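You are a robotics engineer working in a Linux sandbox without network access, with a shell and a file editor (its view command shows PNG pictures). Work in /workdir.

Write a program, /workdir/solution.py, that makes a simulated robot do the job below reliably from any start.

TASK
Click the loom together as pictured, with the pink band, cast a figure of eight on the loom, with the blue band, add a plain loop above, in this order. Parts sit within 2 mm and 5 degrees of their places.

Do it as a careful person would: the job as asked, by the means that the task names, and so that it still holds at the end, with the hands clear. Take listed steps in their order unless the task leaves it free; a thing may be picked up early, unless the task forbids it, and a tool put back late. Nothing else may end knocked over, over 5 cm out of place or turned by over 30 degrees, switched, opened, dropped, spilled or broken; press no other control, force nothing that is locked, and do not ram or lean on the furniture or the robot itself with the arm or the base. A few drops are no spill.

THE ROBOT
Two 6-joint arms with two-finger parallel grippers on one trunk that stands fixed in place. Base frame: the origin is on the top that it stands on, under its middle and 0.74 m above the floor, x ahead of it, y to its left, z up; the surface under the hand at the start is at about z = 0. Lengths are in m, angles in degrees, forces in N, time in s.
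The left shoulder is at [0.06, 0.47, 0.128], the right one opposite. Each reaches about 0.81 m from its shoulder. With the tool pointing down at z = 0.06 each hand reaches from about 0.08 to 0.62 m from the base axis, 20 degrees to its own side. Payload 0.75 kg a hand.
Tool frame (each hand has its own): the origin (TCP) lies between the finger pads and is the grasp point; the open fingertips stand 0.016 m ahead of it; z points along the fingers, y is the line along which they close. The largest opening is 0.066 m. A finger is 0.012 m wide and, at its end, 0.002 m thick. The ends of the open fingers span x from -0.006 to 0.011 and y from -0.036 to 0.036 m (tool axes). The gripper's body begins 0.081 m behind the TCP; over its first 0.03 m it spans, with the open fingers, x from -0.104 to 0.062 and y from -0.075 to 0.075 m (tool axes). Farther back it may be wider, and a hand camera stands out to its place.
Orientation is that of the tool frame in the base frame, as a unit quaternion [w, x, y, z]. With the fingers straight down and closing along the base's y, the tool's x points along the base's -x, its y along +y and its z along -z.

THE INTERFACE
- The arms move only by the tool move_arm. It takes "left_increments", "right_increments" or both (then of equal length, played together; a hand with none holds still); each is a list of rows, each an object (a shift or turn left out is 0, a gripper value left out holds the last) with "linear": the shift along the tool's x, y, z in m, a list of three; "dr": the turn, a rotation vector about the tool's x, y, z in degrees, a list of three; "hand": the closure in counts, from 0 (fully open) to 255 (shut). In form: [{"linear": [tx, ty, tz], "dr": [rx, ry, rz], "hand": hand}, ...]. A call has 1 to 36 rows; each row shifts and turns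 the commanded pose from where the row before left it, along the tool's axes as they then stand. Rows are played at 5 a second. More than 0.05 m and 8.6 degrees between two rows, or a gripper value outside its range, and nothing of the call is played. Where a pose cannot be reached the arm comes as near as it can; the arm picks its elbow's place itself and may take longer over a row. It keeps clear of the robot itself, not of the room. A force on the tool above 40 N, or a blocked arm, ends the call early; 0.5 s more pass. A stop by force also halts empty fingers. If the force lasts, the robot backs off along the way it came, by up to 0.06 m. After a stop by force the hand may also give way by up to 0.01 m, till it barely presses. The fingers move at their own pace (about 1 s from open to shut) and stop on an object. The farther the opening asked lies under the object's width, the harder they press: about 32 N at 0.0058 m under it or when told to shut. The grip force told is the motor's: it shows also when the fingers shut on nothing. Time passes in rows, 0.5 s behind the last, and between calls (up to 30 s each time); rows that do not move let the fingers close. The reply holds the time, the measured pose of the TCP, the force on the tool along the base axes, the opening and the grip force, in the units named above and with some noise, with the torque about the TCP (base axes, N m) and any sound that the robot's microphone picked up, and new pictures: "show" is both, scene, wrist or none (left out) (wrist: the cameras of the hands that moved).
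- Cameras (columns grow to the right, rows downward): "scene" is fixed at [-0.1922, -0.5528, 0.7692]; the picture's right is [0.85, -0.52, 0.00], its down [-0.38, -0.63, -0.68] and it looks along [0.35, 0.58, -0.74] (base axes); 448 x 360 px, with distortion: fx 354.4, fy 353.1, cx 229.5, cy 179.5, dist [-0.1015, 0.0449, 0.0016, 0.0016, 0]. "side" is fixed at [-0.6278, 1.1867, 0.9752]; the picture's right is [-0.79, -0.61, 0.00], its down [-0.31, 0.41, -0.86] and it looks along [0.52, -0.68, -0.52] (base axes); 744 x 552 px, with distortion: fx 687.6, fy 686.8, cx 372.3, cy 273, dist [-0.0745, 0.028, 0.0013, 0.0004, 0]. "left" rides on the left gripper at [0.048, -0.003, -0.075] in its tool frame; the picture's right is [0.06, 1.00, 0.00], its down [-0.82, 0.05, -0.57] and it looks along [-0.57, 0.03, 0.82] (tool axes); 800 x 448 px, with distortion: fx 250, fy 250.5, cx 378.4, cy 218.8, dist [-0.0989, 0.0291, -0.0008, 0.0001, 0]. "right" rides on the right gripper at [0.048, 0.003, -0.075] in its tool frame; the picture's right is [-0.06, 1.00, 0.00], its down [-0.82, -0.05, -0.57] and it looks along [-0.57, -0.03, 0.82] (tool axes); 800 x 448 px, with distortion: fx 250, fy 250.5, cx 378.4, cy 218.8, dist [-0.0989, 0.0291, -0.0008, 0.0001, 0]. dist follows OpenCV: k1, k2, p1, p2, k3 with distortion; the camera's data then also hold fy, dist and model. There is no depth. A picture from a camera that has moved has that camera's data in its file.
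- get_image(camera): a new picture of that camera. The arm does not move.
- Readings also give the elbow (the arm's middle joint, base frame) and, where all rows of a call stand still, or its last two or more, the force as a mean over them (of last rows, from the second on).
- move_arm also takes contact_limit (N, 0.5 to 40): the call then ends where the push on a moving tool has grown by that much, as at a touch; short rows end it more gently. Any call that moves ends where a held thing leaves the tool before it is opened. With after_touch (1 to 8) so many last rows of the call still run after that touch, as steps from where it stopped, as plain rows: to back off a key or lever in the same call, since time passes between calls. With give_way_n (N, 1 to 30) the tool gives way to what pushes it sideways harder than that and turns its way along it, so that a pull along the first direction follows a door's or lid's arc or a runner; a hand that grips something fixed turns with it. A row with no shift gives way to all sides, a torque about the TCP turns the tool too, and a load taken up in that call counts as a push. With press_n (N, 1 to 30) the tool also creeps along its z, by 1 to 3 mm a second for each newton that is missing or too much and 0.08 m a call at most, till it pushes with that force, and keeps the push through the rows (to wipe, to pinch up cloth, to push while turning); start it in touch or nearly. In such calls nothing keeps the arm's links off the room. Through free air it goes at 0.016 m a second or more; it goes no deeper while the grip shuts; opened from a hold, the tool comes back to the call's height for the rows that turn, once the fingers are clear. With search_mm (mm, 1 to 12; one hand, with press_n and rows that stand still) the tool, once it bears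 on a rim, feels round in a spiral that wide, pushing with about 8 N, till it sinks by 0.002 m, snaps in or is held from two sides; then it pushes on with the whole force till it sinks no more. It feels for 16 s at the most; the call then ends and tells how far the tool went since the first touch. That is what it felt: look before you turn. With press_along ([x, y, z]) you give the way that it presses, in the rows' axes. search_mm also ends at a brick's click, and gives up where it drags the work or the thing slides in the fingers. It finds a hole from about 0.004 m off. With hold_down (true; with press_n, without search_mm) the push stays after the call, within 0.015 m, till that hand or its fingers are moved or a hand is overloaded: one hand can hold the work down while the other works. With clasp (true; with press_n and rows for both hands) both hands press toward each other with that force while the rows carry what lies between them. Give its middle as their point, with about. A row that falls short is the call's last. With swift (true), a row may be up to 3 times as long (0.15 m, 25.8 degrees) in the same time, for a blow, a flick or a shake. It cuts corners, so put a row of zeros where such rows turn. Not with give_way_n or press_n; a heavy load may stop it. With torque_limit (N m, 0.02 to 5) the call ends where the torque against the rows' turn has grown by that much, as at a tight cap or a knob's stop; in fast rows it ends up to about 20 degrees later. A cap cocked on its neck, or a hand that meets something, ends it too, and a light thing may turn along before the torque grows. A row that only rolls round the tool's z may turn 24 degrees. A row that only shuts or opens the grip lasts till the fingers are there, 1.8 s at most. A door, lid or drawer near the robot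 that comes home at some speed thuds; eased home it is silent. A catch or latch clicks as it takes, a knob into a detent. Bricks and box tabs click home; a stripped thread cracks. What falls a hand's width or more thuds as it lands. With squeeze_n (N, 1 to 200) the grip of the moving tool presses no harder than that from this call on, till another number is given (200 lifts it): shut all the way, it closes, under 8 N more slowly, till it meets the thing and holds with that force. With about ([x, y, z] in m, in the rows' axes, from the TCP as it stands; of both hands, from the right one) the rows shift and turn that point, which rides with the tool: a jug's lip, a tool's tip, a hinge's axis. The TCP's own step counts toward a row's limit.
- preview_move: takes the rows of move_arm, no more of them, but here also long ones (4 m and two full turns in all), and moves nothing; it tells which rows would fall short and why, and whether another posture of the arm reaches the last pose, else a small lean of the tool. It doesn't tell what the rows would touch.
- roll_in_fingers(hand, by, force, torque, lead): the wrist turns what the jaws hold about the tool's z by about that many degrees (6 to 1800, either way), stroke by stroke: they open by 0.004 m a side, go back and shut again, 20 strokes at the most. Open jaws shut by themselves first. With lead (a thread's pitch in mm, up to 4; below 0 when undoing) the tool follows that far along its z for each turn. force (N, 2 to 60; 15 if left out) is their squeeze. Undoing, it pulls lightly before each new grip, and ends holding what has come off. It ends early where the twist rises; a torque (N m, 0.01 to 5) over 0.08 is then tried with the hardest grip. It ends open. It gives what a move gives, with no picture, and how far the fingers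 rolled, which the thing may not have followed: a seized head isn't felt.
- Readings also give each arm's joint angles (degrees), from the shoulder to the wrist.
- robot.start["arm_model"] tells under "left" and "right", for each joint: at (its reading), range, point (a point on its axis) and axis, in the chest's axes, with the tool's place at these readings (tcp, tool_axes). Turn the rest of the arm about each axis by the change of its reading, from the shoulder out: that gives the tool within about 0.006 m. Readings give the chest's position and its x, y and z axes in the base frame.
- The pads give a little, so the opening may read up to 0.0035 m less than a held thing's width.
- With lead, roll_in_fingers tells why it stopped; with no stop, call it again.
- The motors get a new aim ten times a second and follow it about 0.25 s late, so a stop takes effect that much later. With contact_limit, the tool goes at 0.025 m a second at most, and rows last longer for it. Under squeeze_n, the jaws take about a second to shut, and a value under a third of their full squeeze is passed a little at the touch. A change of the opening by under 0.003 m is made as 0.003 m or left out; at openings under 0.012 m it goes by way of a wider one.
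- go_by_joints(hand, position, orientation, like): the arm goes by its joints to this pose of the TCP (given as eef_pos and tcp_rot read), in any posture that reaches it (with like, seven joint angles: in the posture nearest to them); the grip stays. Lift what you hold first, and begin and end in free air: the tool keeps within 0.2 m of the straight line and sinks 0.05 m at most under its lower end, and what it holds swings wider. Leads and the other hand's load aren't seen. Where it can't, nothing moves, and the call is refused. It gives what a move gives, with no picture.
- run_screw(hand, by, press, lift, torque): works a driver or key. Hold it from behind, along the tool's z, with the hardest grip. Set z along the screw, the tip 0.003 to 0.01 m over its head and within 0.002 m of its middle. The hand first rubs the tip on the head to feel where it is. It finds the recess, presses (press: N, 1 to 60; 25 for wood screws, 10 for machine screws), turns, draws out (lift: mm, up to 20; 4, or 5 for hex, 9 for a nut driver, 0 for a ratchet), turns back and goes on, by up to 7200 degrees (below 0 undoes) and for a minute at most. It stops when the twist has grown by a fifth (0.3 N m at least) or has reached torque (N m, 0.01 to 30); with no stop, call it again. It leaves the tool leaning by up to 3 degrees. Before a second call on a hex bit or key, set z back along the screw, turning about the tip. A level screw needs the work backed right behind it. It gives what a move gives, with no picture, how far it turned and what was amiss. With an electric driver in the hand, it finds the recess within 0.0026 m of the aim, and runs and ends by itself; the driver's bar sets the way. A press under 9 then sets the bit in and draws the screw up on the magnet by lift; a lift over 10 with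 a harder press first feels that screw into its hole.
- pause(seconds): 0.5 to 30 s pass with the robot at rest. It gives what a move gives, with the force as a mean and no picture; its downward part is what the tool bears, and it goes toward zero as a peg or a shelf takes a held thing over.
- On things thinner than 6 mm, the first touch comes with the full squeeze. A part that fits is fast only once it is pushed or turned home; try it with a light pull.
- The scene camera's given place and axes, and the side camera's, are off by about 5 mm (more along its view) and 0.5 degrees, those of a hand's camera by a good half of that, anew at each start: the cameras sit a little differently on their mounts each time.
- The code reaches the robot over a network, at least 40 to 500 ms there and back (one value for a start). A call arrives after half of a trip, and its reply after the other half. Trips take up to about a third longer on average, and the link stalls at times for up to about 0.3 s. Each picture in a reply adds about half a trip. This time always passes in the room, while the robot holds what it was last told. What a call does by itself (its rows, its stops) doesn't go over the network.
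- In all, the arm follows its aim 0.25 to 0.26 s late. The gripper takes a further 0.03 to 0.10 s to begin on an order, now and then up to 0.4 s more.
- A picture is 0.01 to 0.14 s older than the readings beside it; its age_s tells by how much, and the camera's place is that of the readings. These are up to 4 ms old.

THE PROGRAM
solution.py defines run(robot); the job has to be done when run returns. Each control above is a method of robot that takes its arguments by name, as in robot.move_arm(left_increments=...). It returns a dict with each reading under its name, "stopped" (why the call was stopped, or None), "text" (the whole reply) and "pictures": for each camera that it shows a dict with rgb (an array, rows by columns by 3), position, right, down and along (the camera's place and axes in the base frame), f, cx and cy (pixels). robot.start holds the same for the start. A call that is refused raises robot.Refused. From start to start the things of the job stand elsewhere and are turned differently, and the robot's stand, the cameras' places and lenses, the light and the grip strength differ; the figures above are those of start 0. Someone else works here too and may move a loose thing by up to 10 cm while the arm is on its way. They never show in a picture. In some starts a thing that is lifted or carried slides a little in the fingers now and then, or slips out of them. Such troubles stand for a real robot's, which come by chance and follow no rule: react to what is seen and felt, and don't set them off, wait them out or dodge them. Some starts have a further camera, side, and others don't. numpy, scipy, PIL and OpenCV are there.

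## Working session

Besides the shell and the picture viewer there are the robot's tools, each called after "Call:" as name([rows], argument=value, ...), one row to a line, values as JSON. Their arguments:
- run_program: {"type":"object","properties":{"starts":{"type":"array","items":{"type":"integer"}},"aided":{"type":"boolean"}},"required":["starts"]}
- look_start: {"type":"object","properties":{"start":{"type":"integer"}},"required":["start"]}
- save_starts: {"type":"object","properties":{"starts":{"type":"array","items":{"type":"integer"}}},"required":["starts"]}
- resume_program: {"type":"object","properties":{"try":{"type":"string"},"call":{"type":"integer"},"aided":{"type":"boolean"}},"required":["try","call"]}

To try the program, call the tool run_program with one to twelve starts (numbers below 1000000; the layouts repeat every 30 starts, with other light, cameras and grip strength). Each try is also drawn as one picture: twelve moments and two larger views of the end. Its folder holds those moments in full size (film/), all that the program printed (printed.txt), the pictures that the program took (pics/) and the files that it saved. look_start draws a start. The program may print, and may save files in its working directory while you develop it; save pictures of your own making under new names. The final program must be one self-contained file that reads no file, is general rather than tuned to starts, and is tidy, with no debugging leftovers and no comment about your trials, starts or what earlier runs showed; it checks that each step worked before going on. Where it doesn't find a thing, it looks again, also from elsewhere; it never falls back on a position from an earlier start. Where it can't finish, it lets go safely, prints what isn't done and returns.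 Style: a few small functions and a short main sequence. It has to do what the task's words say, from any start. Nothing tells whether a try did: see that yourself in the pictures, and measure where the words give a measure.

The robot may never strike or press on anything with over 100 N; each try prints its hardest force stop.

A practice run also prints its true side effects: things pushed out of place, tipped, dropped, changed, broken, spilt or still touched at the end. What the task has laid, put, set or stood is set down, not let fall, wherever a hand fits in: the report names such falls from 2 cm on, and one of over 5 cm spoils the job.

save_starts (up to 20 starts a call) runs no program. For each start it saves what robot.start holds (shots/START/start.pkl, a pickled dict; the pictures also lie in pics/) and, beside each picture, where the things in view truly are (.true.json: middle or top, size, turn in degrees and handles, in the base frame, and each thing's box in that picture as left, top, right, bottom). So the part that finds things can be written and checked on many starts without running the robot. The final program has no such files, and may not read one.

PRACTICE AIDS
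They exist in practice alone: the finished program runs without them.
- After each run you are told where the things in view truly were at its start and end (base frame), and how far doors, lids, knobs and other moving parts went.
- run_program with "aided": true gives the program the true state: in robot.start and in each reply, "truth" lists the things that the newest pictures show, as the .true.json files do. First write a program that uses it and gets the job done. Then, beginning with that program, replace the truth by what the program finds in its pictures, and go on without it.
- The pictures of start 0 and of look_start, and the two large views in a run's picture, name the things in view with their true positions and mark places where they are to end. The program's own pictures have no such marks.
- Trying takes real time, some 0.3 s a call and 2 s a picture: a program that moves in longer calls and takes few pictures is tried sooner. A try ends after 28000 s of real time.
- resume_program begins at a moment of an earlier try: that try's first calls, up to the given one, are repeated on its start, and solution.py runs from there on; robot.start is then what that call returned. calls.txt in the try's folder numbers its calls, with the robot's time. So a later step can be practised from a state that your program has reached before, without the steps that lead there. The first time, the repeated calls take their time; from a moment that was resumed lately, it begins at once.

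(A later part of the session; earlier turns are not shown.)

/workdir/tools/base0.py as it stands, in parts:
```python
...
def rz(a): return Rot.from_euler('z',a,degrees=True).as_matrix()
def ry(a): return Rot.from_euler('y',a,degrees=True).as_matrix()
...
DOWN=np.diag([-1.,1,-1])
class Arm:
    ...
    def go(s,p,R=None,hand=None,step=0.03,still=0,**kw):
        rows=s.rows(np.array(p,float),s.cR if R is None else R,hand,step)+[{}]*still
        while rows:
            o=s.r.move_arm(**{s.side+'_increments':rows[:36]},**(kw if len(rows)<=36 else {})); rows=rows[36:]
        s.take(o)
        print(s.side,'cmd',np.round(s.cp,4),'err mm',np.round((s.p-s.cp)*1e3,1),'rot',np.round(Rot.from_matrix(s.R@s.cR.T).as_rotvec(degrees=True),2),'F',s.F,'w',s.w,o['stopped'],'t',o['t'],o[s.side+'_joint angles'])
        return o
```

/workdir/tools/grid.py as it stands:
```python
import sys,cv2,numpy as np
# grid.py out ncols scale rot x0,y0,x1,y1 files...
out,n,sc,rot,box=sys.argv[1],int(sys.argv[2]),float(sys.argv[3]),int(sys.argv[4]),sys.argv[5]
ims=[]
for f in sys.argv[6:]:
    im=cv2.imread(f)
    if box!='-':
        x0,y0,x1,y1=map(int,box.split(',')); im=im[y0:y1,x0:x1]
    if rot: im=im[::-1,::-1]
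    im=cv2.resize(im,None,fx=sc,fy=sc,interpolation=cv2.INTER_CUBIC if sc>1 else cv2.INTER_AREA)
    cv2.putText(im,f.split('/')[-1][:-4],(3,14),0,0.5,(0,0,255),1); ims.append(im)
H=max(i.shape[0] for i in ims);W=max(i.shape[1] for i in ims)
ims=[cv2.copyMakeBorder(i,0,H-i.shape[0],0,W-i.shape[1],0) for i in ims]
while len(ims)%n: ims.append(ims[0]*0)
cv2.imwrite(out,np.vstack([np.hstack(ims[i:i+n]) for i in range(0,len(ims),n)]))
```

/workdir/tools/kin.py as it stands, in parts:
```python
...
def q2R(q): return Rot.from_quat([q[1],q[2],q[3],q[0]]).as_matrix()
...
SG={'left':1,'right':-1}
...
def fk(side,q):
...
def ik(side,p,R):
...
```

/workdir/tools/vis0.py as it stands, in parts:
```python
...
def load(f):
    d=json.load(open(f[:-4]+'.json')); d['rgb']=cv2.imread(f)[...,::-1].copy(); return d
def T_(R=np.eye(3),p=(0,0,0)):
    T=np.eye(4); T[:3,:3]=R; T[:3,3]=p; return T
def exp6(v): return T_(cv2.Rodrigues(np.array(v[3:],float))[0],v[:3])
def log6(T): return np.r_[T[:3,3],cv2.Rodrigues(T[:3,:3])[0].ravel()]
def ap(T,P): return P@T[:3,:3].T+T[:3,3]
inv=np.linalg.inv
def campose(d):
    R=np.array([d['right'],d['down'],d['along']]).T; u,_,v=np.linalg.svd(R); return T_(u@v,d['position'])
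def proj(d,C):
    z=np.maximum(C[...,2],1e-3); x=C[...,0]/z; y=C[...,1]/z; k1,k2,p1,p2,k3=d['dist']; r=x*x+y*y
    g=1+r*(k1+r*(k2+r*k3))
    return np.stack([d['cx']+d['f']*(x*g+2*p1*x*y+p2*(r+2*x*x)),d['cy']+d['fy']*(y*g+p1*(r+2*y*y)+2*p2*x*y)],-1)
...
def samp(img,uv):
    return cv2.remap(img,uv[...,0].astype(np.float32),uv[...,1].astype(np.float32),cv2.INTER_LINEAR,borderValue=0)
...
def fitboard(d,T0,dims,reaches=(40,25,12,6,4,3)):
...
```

```bash
cd /workdir; cat > tools/t3.py <<'E'
import sys,glob,pickle; sys.path.insert(0,'tools')
from vis0 import *
from kin import *
from scipy.optimize import least_squares
np.set_printoptions(precision=2,suppress=True,linewidth=200)
fs,Ts,T0,dims=pickle.load(open('v/cal5.pkl','rb'))
log=[e for e in pickle.load(open('runs/005_start0/log.pkl','rb')) if e['tag']=='board']
B=T_(p=[0.185,-0.03,0])
for side in('left','right'):
    idx=[i for i,f in enumerate(fs) if side in f]
    Ms=[]
    for i in idx:
        o=log[i]['o'];Ms.append(inv(T_(q2R(o[side+'_tcp_rot']),o[side+'_eef_pos']))@B@T0[i])
    M=T_(Rot.from_matrix([m[:3,:3] for m in Ms]).mean().as_matrix(),np.mean([m[:3,3] for m in Ms],0))
    with np.printoptions(precision=5): print(M)
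    Q={i:(lambda T:ik(side,T[:3,3],T[:3,:3]))(B@T0[i]@inv(M)) for i in idx}
    D={i:load(fs[i]) for i in idx}
    def model(x,q):
        s=SG[side]
        a2=np.radians(q[1]);a3=np.radians(q[1]+q[2]-90)
        p,R=fk(side,q);
        tz=R[:,2];az=np.radians(-s*q[0]);rad=np.array([np.cos(az),np.sin(az),0])
        r_w=(p-0.2*tz-[0.06,0.47*s,0])@rad
        dq=x[:6].copy();dq[1]+=x[12]*(r_w-0.45);dq[2]+=x[13]*(np.cos(a3)-0.9)+x[14]*(tz@rad);dq[4]+=x[15]*(tz@rad);dq[3]+=x[16]*(tz@[-rad[1],rad[0],0])
        p,R=fk(side,q+dq)
        return exp6(x[17:23]*np.array([1e-3]*3+[1/57.3]*3))@inv(B)@T_(R,p)@M@exp6(x[6:12]*np.array([1e-3]*3+[1/57.3]*3))
    sig=np.array([2]*6+[3]*3+[.5]*3+[3,3,2,2,2]+[.5,.5,.3,.01,.01,.2])
    good=[i for i in idx if i not in(1,2,4,13)]
    obs={i:fitboard(D[i],Ts[i],dims,(4,3))[1] for i in idx}
    for rnd in range(2):
        def res(x):
            out=[x/sig]
            for i in good:
                e=log6(inv(Ts[i])@model(x,Q[i]));C=inv(obs[i][5])*0.3**2*4+np.diag([0.0007]*3+[0.004]*3)**2
                out.append(np.linalg.cholesky(inv(C)).T@e)
            return np.concatenate(out)
        r=least_squares(res,np.zeros(23));x=r.x
        for i in idx: Ts[i],obs[i]=fitboard(D[i],model(x,Q[i]),dims,(12,6,4,3))
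        good=idx
    print(side,x,r.cost);print(np.sqrt(np.diag(inv(r.jac.T@r.jac))))
    for i in idx:
        A=Ts[i]@inv(M);Bm=model(x,Q[i])@inv(M)
        print(fs[i][-13:],Q[i],(A[:3,3]-Bm[:3,3])*1e3,np.degrees(log6(A@inv(Bm))[3:]), Q[i]-ik(side,log[i]['cp'],log[i]['cR']))
pickle.dump((fs,Ts,T0,dims),open('v/cal5b.pkl','wb'))
E
time python3 tools/t3.py
```

```text
[[ 0.05945 -0.81667 -0.57404  0.04741]
 [ 0.99823  0.04862  0.03422 -0.00278]
 [-0.00004 -0.57506  0.81811 -0.07459]
 [ 0.       0.       0.       1.     ]]
left [ 1.25  0.9  -1.02 -3.75  0.86  0.16 -0.75  1.68  1.65 -0.39  0.07  0.06 -0.63 -0.05 -0.07  0.04 -0.68 -0.05 -0.11 -0.01  0.   -0.    0.1 ] 46.66123755585794
[0.08 0.13 0.18 0.1  0.2  0.51 0.46 0.55 0.85 0.09 0.29 0.4  1.04 1.2  0.49 0.64 0.34 0.49 0.48 0.3  0.01 0.01 0.16]
/015_left.png [70.87 12.58 99.4  -0.1  69.3  70.97] [ 0.01  0.65 -0.53] [-0.32  0.09 -0.12] [-0.28 -5.3   8.76 -0.1  -2.19 -0.17]
/016_left.png [64.58 24.65 83.6  18.02 81.64 60.58] [-0.25  0.28  0.08] [-0.16 -0.19  0.02] [-0.57 -5.9  11.01 -0.11 -4.15 -1.81]
/017_left.png [ 70.61  18.63 103.25   0.57  60.35  70.46] [-0.28  0.42 -0.26] [-0.16 -0.29 -0.1 ] [-0.54 -2.89  7.98  0.57 -2.86 -0.68]
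/019_left.png [73.07 26.67 89.12  0.1  64.96 72.91] [ 0.46 -3.    1.74] [ 0.69 -0.1  -0.13] [-0.34 -5.37 10.54  0.1  -4.41 -0.5 ]
/020_left.png [  76.83   26.65   90.33    0.15   65.08 -101.74] [ 2.88 -4.17  6.28] [-0.73  1.82  1.69] [ 0.   -3.58  9.63  0.15 -3.98  0.43]
/022_left.png [ 84.88  13.68 102.4  -21.48  65.81 -85.3 ] [ 0.2   0.06 -0.2 ] [ 0.01 -0.2  -0.19] [ 0.52 -3.2   7.79  0.05 -2.49  1.34]
/023_left.png [ 73.46  26.19  88.8    0.11  66.18 -17.28] [-0.17  0.37 -0.04] [ 0.09 -0.72 -0.  ] [ 0.04 -5.5  10.62  0.11 -3.95 -0.69]
/025_left.png [ 74.77  32.    67.55  -4.96 100.44 -15.29] [ 0.41  0.1  -0.02] [ 0.01 -0.03 -0.07] [-0.12 -7.64 14.69  0.39 -6.35  0.5 ]
/026_left.png [ 71.18  19.28 100.23   0.35  62.86 130.94] [ 0.12  0.02 -0.06] [-0.28  0.01 -0.07] [-0.38 -3.04  8.38  0.35 -2.96 -0.62]
/028_left.png [ 73.24  24.84  87.03   0.17  68.81 118.28] [ 0.16 -0.15 -0.27] [-0.19 -0.05 -0.1 ] [-0.18 -5.56 10.65  0.17 -4.4  -0.13]
/029_left.png [70.39 25.46 86.6   4.33 77.51 24.18] [1.04 0.41 0.37] [ 0.04  0.72 -0.  ] [-0.11 -5.61 10.75  0.01 -4.65 -0.38]
/030_left.png [60.87 34.03 72.75 29.72 92.68 56.85] [ 0.16  0.05 -0.01] [-0.04 -0.18  0.03] [-0.67 -6.3  12.64 -0.81 -4.24 -3.72]
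/032_left.png [ 73.22  26.83  86.48   0.11  69.08 -61.47] [ 0.52  1.   -0.39] [-0.09 -0.39 -0.06] [-0.19 -3.57 10.1   0.11 -4.14  0.12]
/033_left.png [ 79.58  23.83  92.22 -16.48  62.91  86.94] [-0.13 -0.29 -0.31] [ 0.02  0.27 -0.03] [ 0.21 -5.34 10.35 -0.43 -4.04  1.51]
[[-0.06032 -0.81648 -0.57422  0.04773]
 [ 0.99818 -0.04929 -0.03478  0.00275]
 [ 0.0001  -0.57527  0.81796 -0.07499]
 [ 0.       0.       0.       1.     ]]
right [-1.52 -0.28  0.28  2.93  1.07 -1.    0.59 -2.6  -3.22 -0.01 -0.12 -0.18  0.88 -1.34 -0.21  0.   -0.05 -0.09 -0.21 -0.01  0.   -0.   -0.05] 17.920440327207036
[0.08 0.12 0.17 0.09 0.2  0.51 0.5  0.54 0.83 0.09 0.28 0.4  1.06 1.15 0.48 0.6  0.33 0.49 0.48 0.3  0.01 0.01 0.16]
119_right.png [ 68.29   8.07 105.89  -0.01  66.99  68.27] [-0.61  0.12  0.23] [-0.04 -0.53 -0.01] [ 0.09  0.08  0.96 -0.01 -0.09  0.07]
121_right.png [62.14 20.42 90.29 17.41 80.24 57.43] [0.14 0.26 0.64] [-0.03  0.04 -0.02] [ 0.26  0.18  0.87 -0.4  -0.3   0.08]
122_right.png [ 67.98  14.51 109.14   0.34  58.6   67.81] [ 0.59 -0.21  0.33] [ 0.14 -0.17 -0.06] [-0.22  2.19 -0.41  0.34  0.47 -0.39]
123_right.png [71.1  22.45 96.1  -0.04 62.5  71.21] [-0.12 -0.15 -0.14] [ 0.01 -0.   -0.04] [-0.05  0.49  0.45 -0.04  0.1   0.07]
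124_right.png [  74.92   22.14   97.7    -0.06   62.11 -103.5 ] [-0.32 -0.49 -0.86] [ 0.03 -0.03 -0.06] [-0.06  2.08  0.08 -0.06 -0.21  0.52]
126_right.png [ 83.42   8.5  109.23 -22.07  63.54 -85.88] [-0.25 -0.36 -0.43] [-0.01 -0.12  0.07] [-0.01  1.87 -0.07  0.21 -0.3  -0.19]
127_right.png [ 71.43  21.71  96.27  -0.06  63.18 -19.11] [ 0.17 -0.78 -0.22] [0.06 0.   0.04] [ 0.28  0.19  0.99 -0.06 -0.02 -0.26]
128_right.png [ 72.99  26.29  77.01  -5.69  96.54 -16.7 ] [-1.27 -0.16 -0.27] [ 0.03 -0.54  0.08] [-0.02  0.07  1.13  0.09 -0.52  0.02]
129_right.png [ 68.61  14.93 106.36   0.32  60.77 128.51] [ 0.26 -0.02  0.4 ] [-0.07 -0.11  0.08] [-0.14  2.06 -0.16  0.32  0.16 -0.24]
131_right.png [ 71.18  19.93  94.87  -0.1   65.92 116.62] [ 0.26  0.2  -0.13] [0.02 0.38 0.07] [ 0.04  0.01  1.26 -0.1  -0.55  0.47]
132_right.png [68.13 20.94 93.69  3.95 75.42 22.01] [ 0.27 -0.15 -0.09] [-0.01 -0.18 -0.04] [ 0.26  0.19  0.77 -0.04 -0.17  0.45]
133_right.png [58.36 29.54 80.28 28.71 91.11 53.48] [ 0.48 -0.97  0.08] [ 0.25  0.4  -0.11] [ 0.21  0.25  0.76 -0.45 -0.18 -0.06]
134_right.png [ 71.26  21.97  93.83  -0.18  66.42 -63.35] [ 1.56  0.53 -1.13] [-0.16  1.3   0.14] [ 0.11  2.05  0.22 -0.18 -0.05  0.5 ]
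136_right.png [ 77.86  19.2   99.64 -16.98  59.97  86.12] [-0.35  0.59  0.12] [-0.19  0.23 -0.25] [ 0.01  0.27  0.92 -0.03 -0.25  0.07]
real	0m4.071s
user	0m3.830s
sys	0m0.165s
```

```bash
cd /workdir; cat > tools/truth.py <<'E'
import json,glob
def things(s):
    T={}
    for f in glob.glob(f'/workdir/shots/{s%30}/pics/*.true.json'):
        for t in json.load(open(f))['things']: T[(t['name'],tuple(t['centre']))]=t
    return list(T.values())
E
cat > tools/t4.py <<'E'
import sys; sys.path.insert(0,'tools')
from truth import *
import numpy as np,cv2
im=np.full((760,1500,3),255,np.uint8)
def px(x,y): return (int(750-y*1100),int(700-x*1000*1.1+0))
def box(c,sz,yaw,col,th=1):
    a=np.radians(yaw);u=np.array([np.cos(a),np.sin(a)]);v=np.array([-u[1],u[0]])
    P=[np.array(c[:2])+i*u*sz[0]/2+j*v*sz[1]/2 for i,j in((1,1),(1,-1),(-1,-1),(-1,1))]
    cv2.polylines(im,[np.array([px(*p) for p in P])],True,col,th)
for s in range(30):
    T=things(s);b=[t for t in T if t['name']=='loom board'][0]['centre']
    for t in T:
        if t['name']=='cross piece': box(t['centre'],t['size'],t['yaw'],(200,0,200))
        if t['name']=='peg bar': box(t['centre'],[0.109,0.023],t['yaw'],(0,150,0))
        if t['name'] in('leaflet','cast-on chart'): box(t['centre'],t['size'],t['yaw'],(200,200,200))
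        if t['name'] in('peg bar','cross piece'):
            cv2.putText(im,str(s),px(*t['centre'][:2]),0,0.35,(0,0,0),1)
            if t['tilt']==84: print(s,t,[ (u['name'],u['centre']) for u in T])
for sg in(1,-1):
    cv2.circle(im,px(0.06,0.47*sg),int(0.58*1100),(255,0,0));cv2.circle(im,px(0.06,0.47*sg),int(0.1*1100),(0,0,0))
cv2.circle(im,px(0,0),50,(0,0,0))
cv2.imwrite('v/a.png',im)
E
python3 tools/t4.py
```

```text
25 {'name': 'peg bar', 'centre': [0.34, 0.145, 0.006], 'size': [0.109, 0.009, 0.023], 'yaw': 83.0, 'tilt': 84, 'foot_top_z': [0.0, 0.011], 'box': [262, 86, 350, 125]} [('cross piece', [0.378, -0.111, 0.005]), ('cross piece', [0.215, -0.188, 0.005]), ('cross piece', [0.42, 0.141, 0.005]), ('cross piece', [0.343, -0.214, 0.005]), ('peg bar', [0.398, 0.266, 0.004]), ('peg bar', [0.34, 0.145, 0.006]), ('peg bar', [0.076, 0.142, 0.004]), ('peg bar', [0.277, 0.257, 0.004]), ('loom board', [0.235, 0.02, 0.009]), ('cast-on chart', [0.499, -0.2, 0.089]), ('leaflet', [0.563, 0.21, 0.133])]
```

View /workdir/v/a.png

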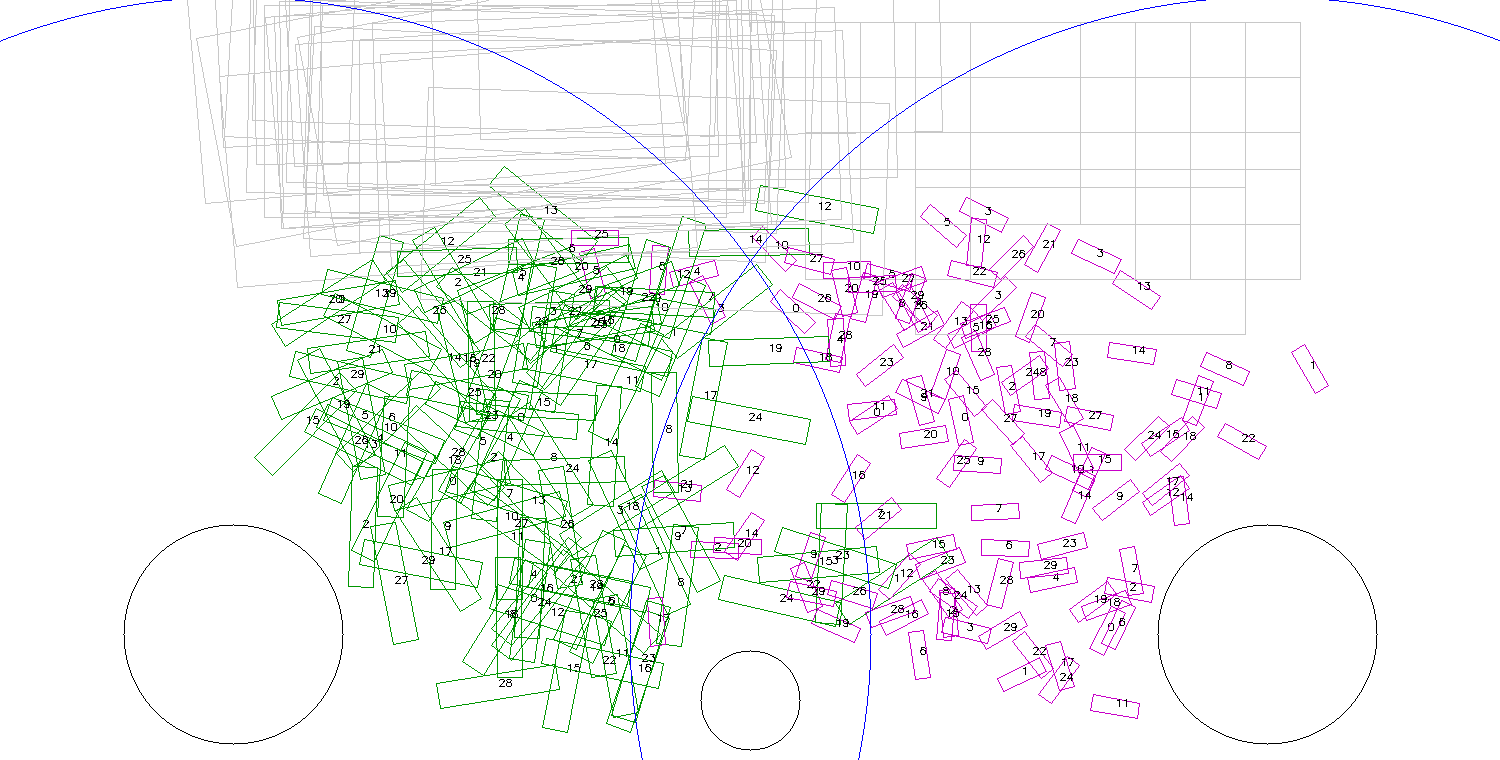

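```bash
cd /workdir; cat tools/base0.py > solution.py; cat >> solution.py <<'E'
def run(robot):
    L=Arm(robot,'left'); R=Arm(robot,'right')
    log=[]
    def rec(A,tag):
        log.append(dict(tag=tag,side=A.side,cp=A.cp.copy(),cR=A.cR.copy(),o=A.o))
    R.go([0.25,-0.2,0.2],DOWN)
    for A,p in((L,[0.15,0.25,0.06]),(R,[0.15,-0.27,0.06])):
        A.go([p[0],p[1],0.15],DOWN);A.go(p,DOWN)
        for h in (0,60,120,180,220,255):
            A.go(A.cp,hand=h,still=5,show='wrist'); rec(A,'fing')
        A.go([p[0],p[1],0.15],DOWN)
    L.go([0.2,0.04,0.13],DOWN,hand=255)
    R.go([0.2,-0.06,0.11],rz(90)@ry(-40)@DOWN,hand=0,show='wrist',still=2); rec(R,'other')
    for yaw in (-45,-90,-135,-180):
        L.go([0.2,0.04,0.13],rz(yaw)@DOWN,still=2); R.go(R.cp,show='wrist'); rec(R,'other')
    L.go([0.2,0.04,0.13],rz(-90)@DOWN,hand=0,still=5); R.go(R.cp,show='wrist'); rec(R,'other')
    R.go([0.2,-0.15,0.2],rz(90)@ry(-40)@DOWN,show='both',still=2); rec(R,'other')
    L.go([0.2,0.04,0.13],DOWN,still=2); R.go(R.cp,show='both'); rec(R,'other')
    R.go([0.25,-0.3,0.2],DOWN)
    # bar at (0.254,0.211): camera close from several sides
    for yaw,tilt,p in ((0,0,[0.275,0.211,0.035]),(0,30,[0.25,0.211,0.04]),(-90,0,[0.254,0.19,0.035]),(-179,0,[0.235,0.211,0.035]),(-179,-30,[0.26,0.211,0.04]),(-90,0,[0.254,0.211,0.1]),(0,-35,[0.24,0.211,0.04]),(0,0,[0.24,0.211,0.1])):
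        L.go(p,rz(yaw)@ry(tilt)@DOWN,show='wrist',still=2); rec(L,'bar')
    L.go([0.29,-0.01,0.1],DOWN)
    for yaw,tilt,p in ((0,0,[0.295,-0.01,0.045]),(0,-35,[0.295,-0.02,0.05]),(0,20,[0.295,-0.02,0.05]),(-90,0,[0.295,-0.01,0.05]),(0,0,[0.25,-0.01,0.06])):
        L.go(p,rz(yaw)@ry(tilt)@DOWN,show='wrist',still=2); rec(L,'band')
    L.go([0.25,0.2,0.2],DOWN)
    pickle.dump(log,open('log.pkl','wb'))
E
sed -i "s/^        print(s.side,'cmd'/        if 0: print(s.side,'cmd'/" solution.py
```

```text
(no output)
```

Call:
run_program(starts=[0])

```text
start 0: the program ran to its end; ended at 105 s after 50 calls; force stops 0; side effects: none; picture: runs/006_start0/film.png
truly, at the start (base frame, m): cross piece middle [0.259, -0.112, 0.005], turned -147.0 degrees; cross piece middle [0.063, -0.325, 0.005], turned 63.0 degrees; cross piece middle [0.353, -0.039, 0.005], turned -43.0 degrees; cross piece middle [0.254, -0.192, 0.005], turned 102.0 degrees; peg bar middle [0.09, 0.2, 0.004], turned 172.0 degrees; peg bar middle [0.325, 0.124, 0.004], turned -117.0 degrees; peg bar middle [0.196, 0.273, 0.004], turned -77.0 degrees; peg bar middle [0.254, 0.211, 0.004], turned 84.0 degrees; loom board middle [0.185, -0.03, 0.009], turned -90.0 degrees; cast-on chart middle [0.449, -0.25, 0.089], turned -90.0 degrees; leaflet middle [0.505, 0.191, 0.133], turned -93.0 degrees
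truly, at the end (base frame, m): cross piece middle [0.259, -0.112, 0.005], turned -147.0 degrees; cross piece middle [0.063, -0.325, 0.005], turned 63.0 degrees; cross piece middle [0.353, -0.039, 0.005], turned -43.0 degrees; cross piece middle [0.254, -0.192, 0.005], turned 102.0 degrees; peg bar middle [0.09, 0.2, 0.004], turned 172.0 degrees; peg bar middle [0.325, 0.124, 0.004], turned -117.0 degrees; peg bar middle [0.196, 0.273, 0.004], turned -77.0 degrees; peg bar middle [0.254, 0.211, 0.004], turned 84.0 degrees; pink band middle [0.295, -0.004, 0.015]; loom board middle [0.185, -0.03, 0.009], turned -90.0 degrees; blue band middle [0.294, -0.055, 0.015]; cast-on chart middle [0.449, -0.25, 0.089], turned -90.0 degrees; leaflet middle [0.505, 0.191, 0.133], turned -93.0 degrees; notebook middle [0.485, -0.59, 0.007], turned -82.0 degrees
```

```bash
cd /workdir; D=$(ls -d runs/*|tail -1); ls $D/pics | grep -v json | tr '\n' ' '; python3 - <<'E'
import pickle,cv2,numpy as np
log=pickle.load(open('runs/006_start0/log.pkl','rb'))
ims=[e['o']['pictures']['right']['rgb'][::-1,::-1,::-1] for e in log if e['tag']=='other']
ims=[cv2.convertScaleAbs(255*(i/255.)**0.6) for i in ims]
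cv2.imwrite('v/a.png',np.vstack([np.hstack([ims[0],ims[2]]),np.hstack([ims[4],ims[5]]),np.hstack([ims[6],ims[7]])]))
print([(e['side'],e['o'][e['side']+'_width']) for e in log if e['tag']=='fing'])
E
```

```text
000_left.png 000_right.png 000_scene.png 000_side.png 005_left.png 006_left.png 007_left.png 009_left.png 010_left.png 011_left.png 016_right.png 018_right.png 019_right.png 020_right.png 022_right.png 023_right.png 027_right.png 030_right.png 033_right.png 035_right.png 038_right.png 040_right.png 042_right.png 042_scene.png 044_right.png 044_scene.png 046_left.png 048_left.png 049_left.png 051_left.png 052_left.png 054_left.png 055_left.png 057_left.png 059_left.png 061_left.png 062_left.png 063_left.png 065_left.png [('left', 0.0659), ('left', 0.05), ('left', 0.0351), ('left', 0.0189), ('left', 0.0101), ('left', 0.0), ('right', 0.0659), ('right', 0.05), ('right', 0.0351), ('right', 0.0189), ('right', 0.0101), ('right', 0.0)]
```

View /workdir/v/a.png

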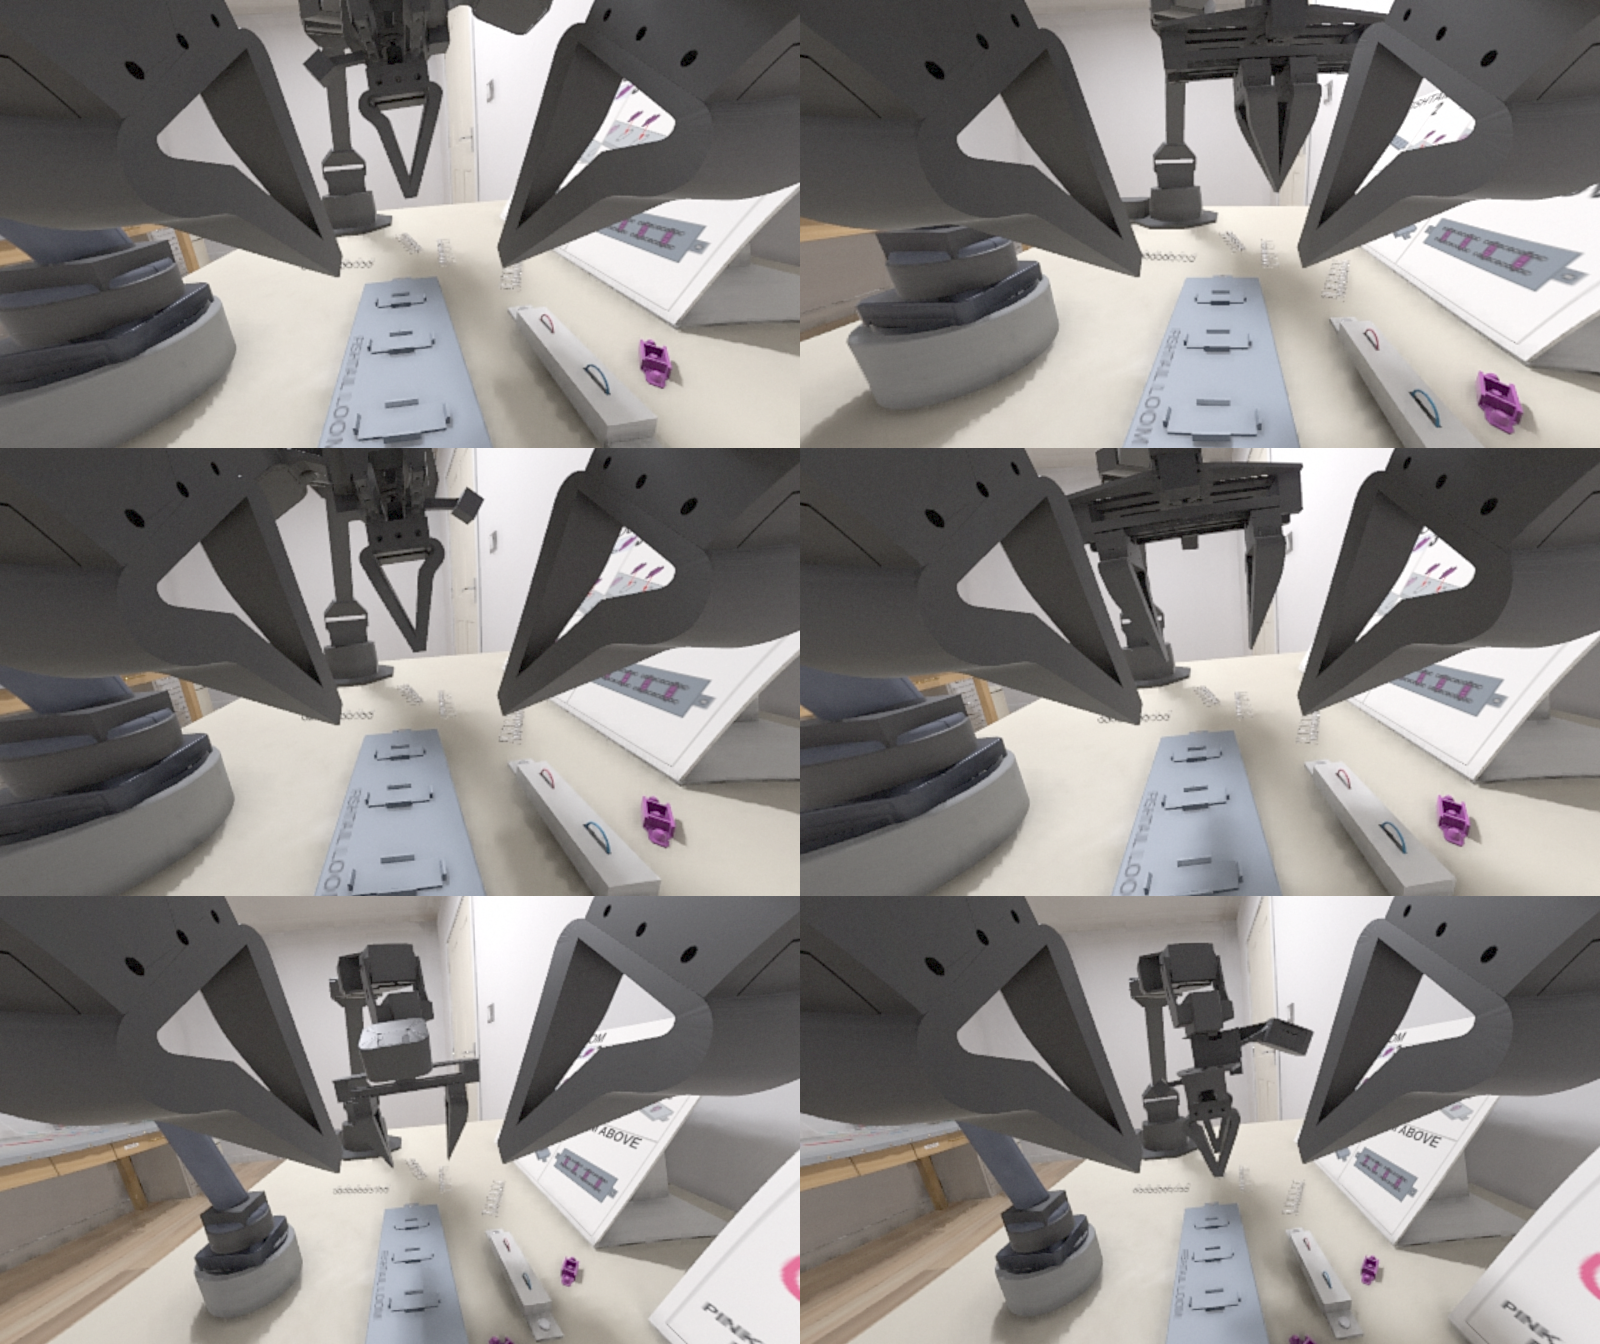

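```bash
cd /workdir; P=runs/006_start0/pics; python3 tools/grid.py v/a.png 2 2 0 180,0,580,220 $P/0{46,48,49,51,52,55}_left.png
```

```text
(no output)
```

View /workdir/v/a.png

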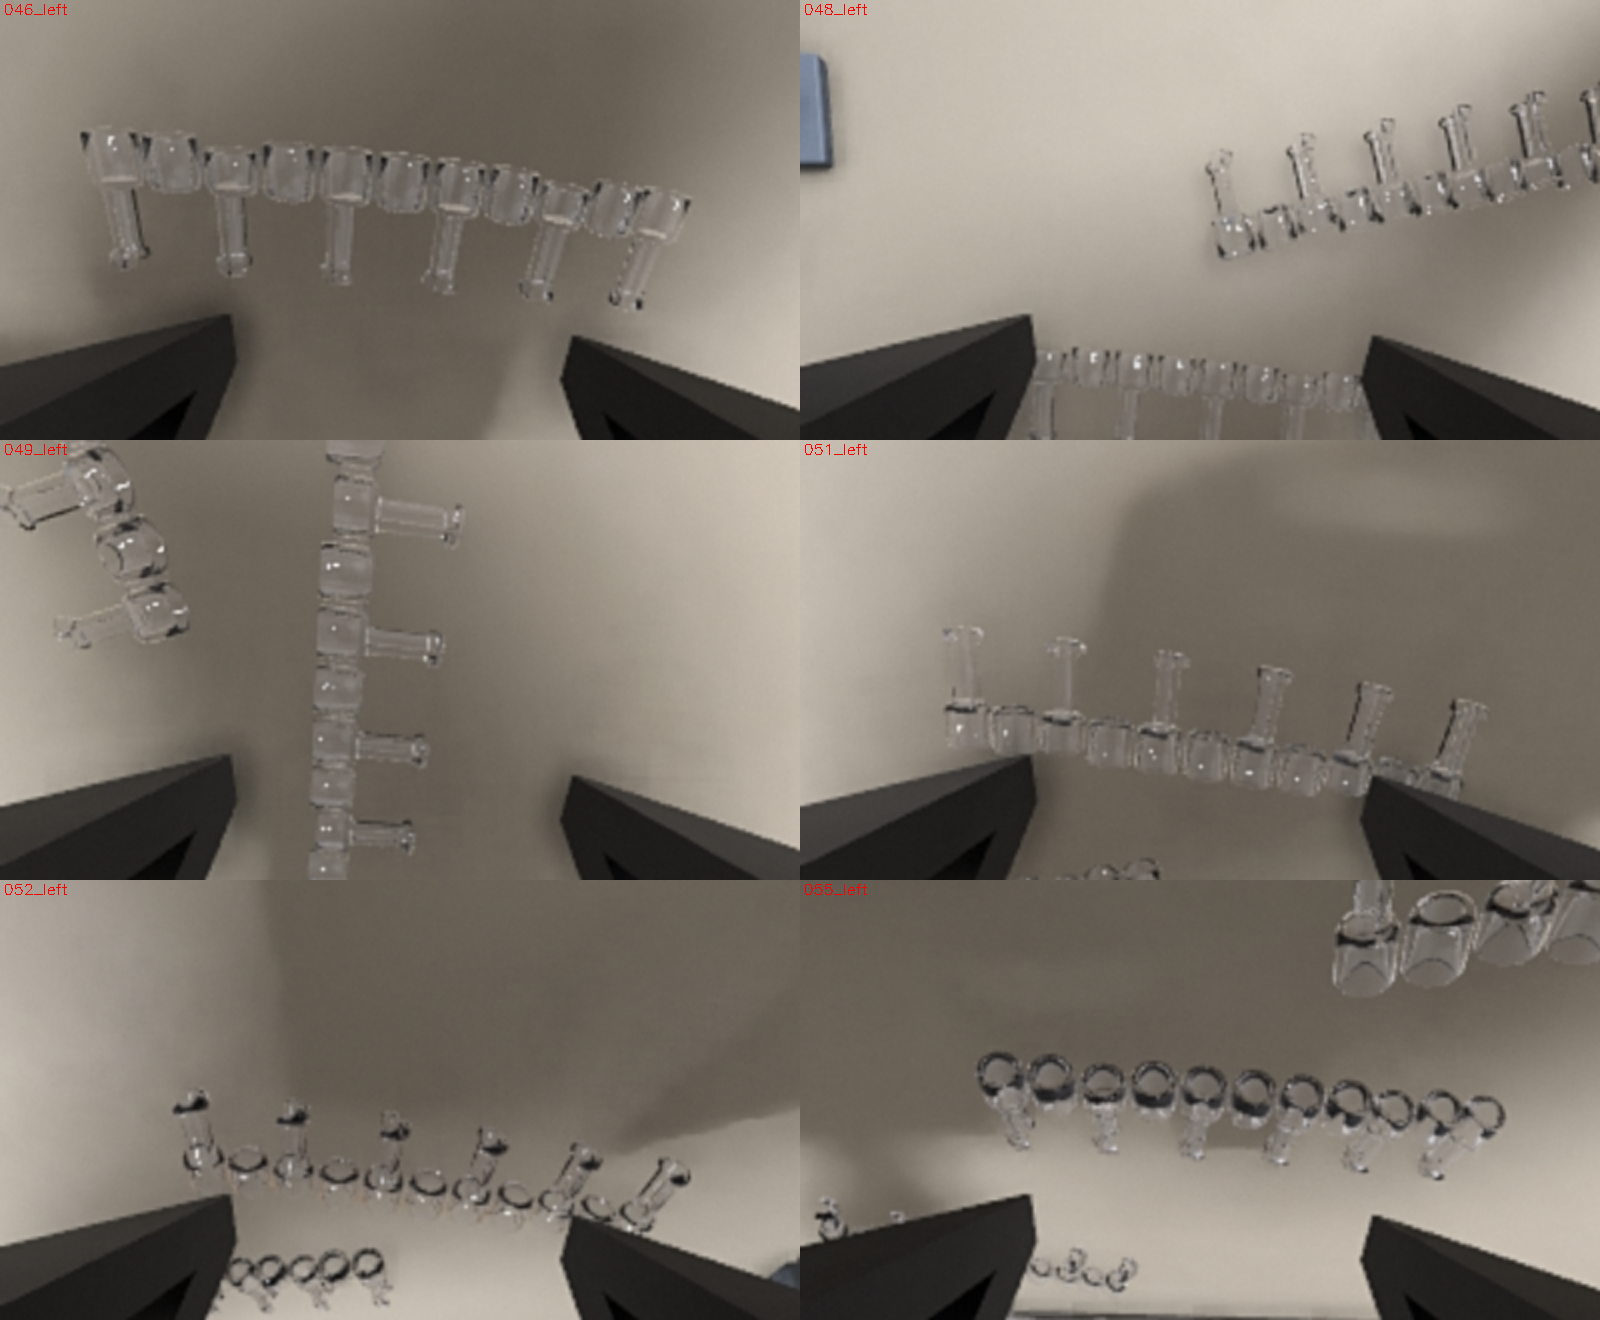

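```bash
cd /workdir; python3 - <<'E'
import pickle,cv2,numpy as np
log=pickle.load(open('runs/006_start0/log.pkl','rb'))
g=lambda i:(255*(i/255.)**0.55).astype(np.uint8)
up=lambda im,s:cv2.resize(g(im),None,fx=s,fy=s,interpolation=cv2.INTER_CUBIC)
ims=[e['o']['pictures'][e['side']]['rgb'][...,::-1] for e in log if e['tag']=='fing']
oth=[e['o']['pictures']['right']['rgb'][::-1,::-1,::-1] for e in log if e['tag']=='other']
a=np.hstack([up(ims[6][140:340,130:630],1.6),up(ims[9][140:340,130:630],1.6)])
b=np.hstack([up(ims[10][150:275,280:480],4),up(ims[11][150:275,280:480],4)])
c=np.hstack([up(oth[0][100:210,350:450],4),up(oth[2][100:210,430:530],4),up(oth[4][100:210,360:460],4),up(oth[5][100:210,400:500],4)])
cv2.imwrite('v/a.png',np.vstack([a,b,c]))
E
```

```text
(no output)
```

View /workdir/v/a.png

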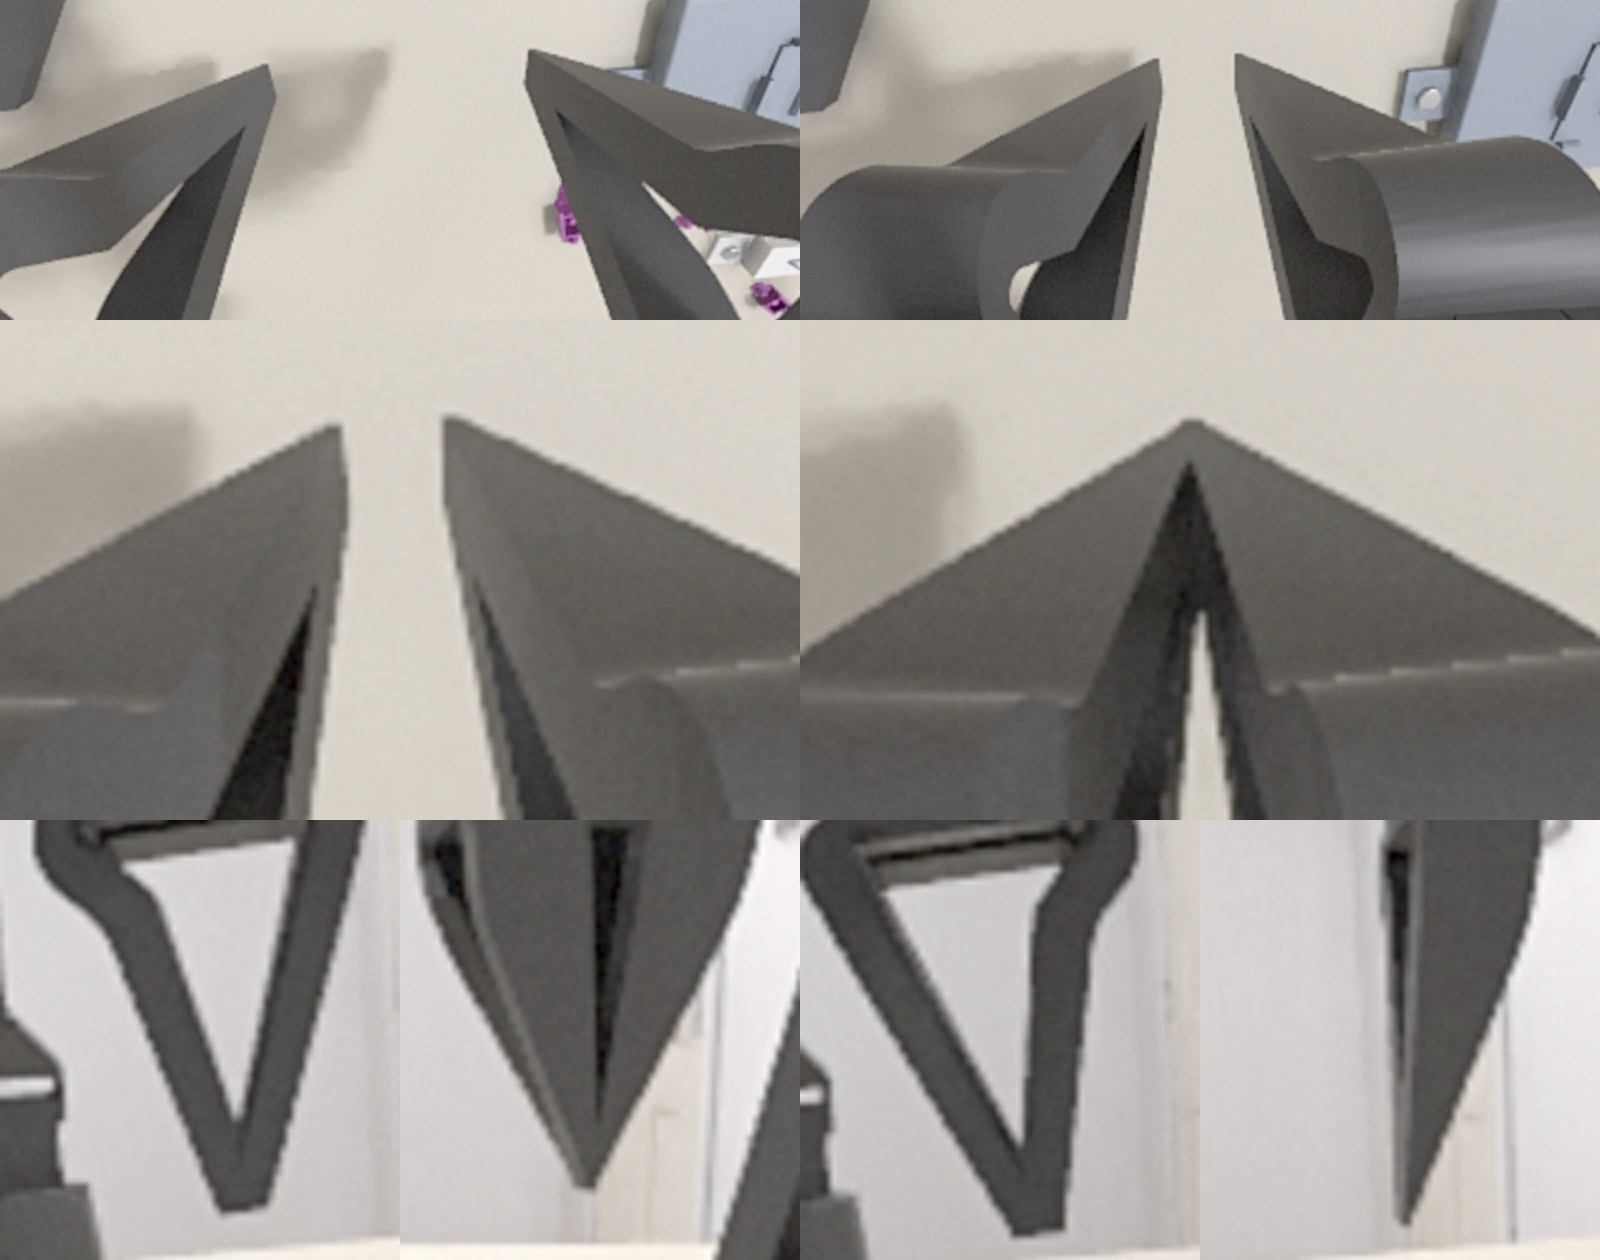

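```bash
cd /workdir; cat > tools/t5.py <<'E'
import sys,glob,pickle; sys.path.insert(0,'tools')
from vis0 import *
from kin import *
from scipy.optimize import least_squares
np.set_printoptions(precision=2,suppress=True,linewidth=200)
def toolT(o,side): return T_(q2R(o[side+'_tcp_rot']),o[side+'_eef_pos'])
sets=[]
log=pickle.load(open('runs/006_start0/log.pkl','rb'))
Ms={'left':[],'right':[]}
for s in range(30):
    o=pickle.load(open(f'shots/{s}/start.pkl','rb'))
    for side in('left','right'):
        Ms[side].append(inv(toolT(o,side))@campose(o['pictures'][side]))
        pics=[(o['pictures'][side],o[side+'_width'])]
        if s==0: pics+=[(e['o']['pictures'][side],e['o'][side+'_width']) for e in log if e['tag']=='fing' and e['side']==side]
        sets.append((side,pics,s))
M={}
for side in Ms:
    M[side]=T_(Rot.from_matrix([m[:3,:3] for m in Ms[side]]).mean().as_matrix(),np.mean([m[:3,3] for m in Ms[side]],0))
    print(side,np.std([log6(inv(M[side])@m) for m in Ms[side]],0)*np.array([1e3]*3+[57]*3),M[side][:3,3]*1e3,np.degrees(log6(M[side])[3:]))
print({tuple(p[0][0][k] for k in('f','fy','cx','cy'))+tuple(p[0][0]['dist']) for _,*p in sets})
g0=np.array([4,.5,16, 10,11,-10,  4,0,16,-4,0,16, -4,0,16,-16,2,-24.])*1e-3
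def model(g,w):
    P=[];Tn=[];N=[];K=[]
    for k,(a,b,t,n) in enumerate(((g[0:3],g[3:6],np.linspace(.08,1,20),[1,1,0]),(g[6:9],g[9:12],np.linspace(.25,.75,6),[0,-1,.2]),(g[12:15],g[15:18],np.linspace(.08,1,20),[0,-1,0]))):
        for s in(-1,1):
            if k>0 and w<0.005: continue
            m=np.array([1,s,1]);P.append((a+t[:,None]*(b-a)+[0,w/2,0])*m);Tn+=[(b-a)*m/np.linalg.norm(b-a)]*len(t);N+=[np.array(n)*m]*len(t);K+=[k]*len(t)
    return np.vstack(P),np.array(Tn),np.array(N,float),np.array(K)
def dedges(d,Tc,P,Tn,N,reach):
    Ti=inv(Tc);C=ap(Ti,P);uv=proj(d,C);t=proj(d,ap(Ti,P+1e-4*Tn))-uv;n=np.c_[t[:,1],-t[:,0]];n/=np.linalg.norm(n,axis=1)[:,None]+1e-12
    n*=np.sign(((proj(d,ap(Ti,P+1e-4*N))-uv)*n).sum(1))[:,None]
    s=np.arange(-reach-4,reach+4.1,0.5)
    c=samp(d['rgb'].astype(np.float32),uv[:,None]+s[None,:,None]*n[:,None]).mean(-1)
    k=5
    okk=(c[:,:-2*k]<70)&(c[:,2*k:]>1.7*c[:,:-2*k]+10)
    g2=(c[:,k+2:-k+2]-c[:,k-2:-k-2])*okk
    j=g2.argmax(1);i=np.arange(len(P));ok=(g2[i,j]>15)
    w=c[i[:,None],j[:,None]+np.arange(2*k+1)];f=(w-w[:,-1:])/(w[:,:1]-w[:,-1:]+1e-9)
    off=s[j]+0.5*(np.clip(f,0,1).sum(1)-0.5)
    return uv+off[:,None]*n,n,ok
sc=np.array([1e-3]*3+[1/57.3]*3);sig=np.array([2.5]*3+[.3]*3)
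free=[0,1,3,4,7,8,10,11,12,13,15,16]
g=g0.copy();X=np.zeros((len(sets),6))
for reach in(30,20,12,8,5,3,2,2):
    obs=[[dedges(d,M[side]@exp6(X[i]*sc),*model(g,w)[:3],reach) for d,w in pics] for i,(side,pics,_) in enumerate(sets)]
    def r1(i,g,x):
        side,pics,_=sets[i];Ti=inv(M[side]@exp6(x*sc))
        return np.concatenate([(((proj(d,ap(Ti,model(g,w)[0]))-m)*n).sum(1))[ok] for (d,w),(m,n,ok) in zip(pics,obs[i])])
    for it in range(3):
        n=len(free);H=np.zeros((n+6*len(sets),)*2);b=np.zeros(len(H));al=[]
        for i in range(len(sets)):
            r=r1(i,g,X[i]);al.append(r);J=np.stack([(r1(i,g+np.eye(18)[k]*1e-6,X[i])-r)/1e-3 for k in free]+[(r1(i,g,X[i]+e*1e-3)-r)/1e-3 for e in np.eye(6)],1)
            w=1/(1+(r/(reach/5))**2)/max(0.5,reach/4)**2;ix=np.r_[:n,n+6*i:n+6*i+6]
            H[np.ix_(ix,ix)]+=J.T@(w[:,None]*J);b[ix]+=J.T@(w*r)
        pr=np.r_[np.full(n,1/5.**2),np.tile(1/sig**2,len(sets))];cur=np.r_[(g-g0)[free]*1e3,X.ravel()]
        dx=-np.linalg.solve(H+np.diag(pr),b+pr*cur);g[free]+=dx[:n]*1e-3;X+=dx[n:].reshape(-1,6)
    print(reach,np.median(abs(np.concatenate(al))),g*1e3)
print(np.sqrt(np.diag(inv(H+np.diag(pr))))[:24])
print(X[:2],X.std(0),X.mean(0))
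for i in(0,1):
    side,pics,_=sets[i];Ti=inv(M[side]@exp6(X[i]*sc))
    for (d,w),(m,n,ok) in zip(pics,obs[i]):
        P,_,_,K=model(g,w);r=((proj(d,ap(Ti,P))-m)*n).sum(1);print(w,[np.round(np.median(r[ok&(K==k)&(np.sign(P[:,1])==s)]),2).item() for k in range(3) for s in(-1,1) if (ok&(K==k)&(np.sign(P[:,1])==s)).any()])
pickle.dump((g,M,X),open('v/fing.pkl','wb'))
E
time python3 tools/t5.py
```

```text
left [0.4  0.53 0.19 0.07 0.06 0.06] [ 47.71  -2.78 -74.56] [-28.08 -26.43  83.64]
right [0.31 0.21 0.18 0.07 0.05 0.05] [ 47.52   2.89 -74.99] [-26.85 -28.53  90.22]Traceback (most recent call last):
  File "/workdir/tools/t5.py", line 21, in <module>
    print({tuple(p[0][0][k] for k in('f','fy','cx','cy'))+tuple(p[0][0]['dist']) for _,*p in sets})
           ~~~~~^^^^^^^^^^^^^^^^^^^^^^^^^^^^^^^^^^^^^^^^^
  File "/workdir/tools/t5.py", line 21, in <genexpr>
    print({tuple(p[0][0][k] for k in('f','fy','cx','cy'))+tuple(p[0][0]['dist']) for _,*p in sets})
                 ~~~~~~~^^^
TypeError: tuple indices must be integers or slices, not str

real	0m1.093s
user	0m0.696s
sys	0m0.330s
```

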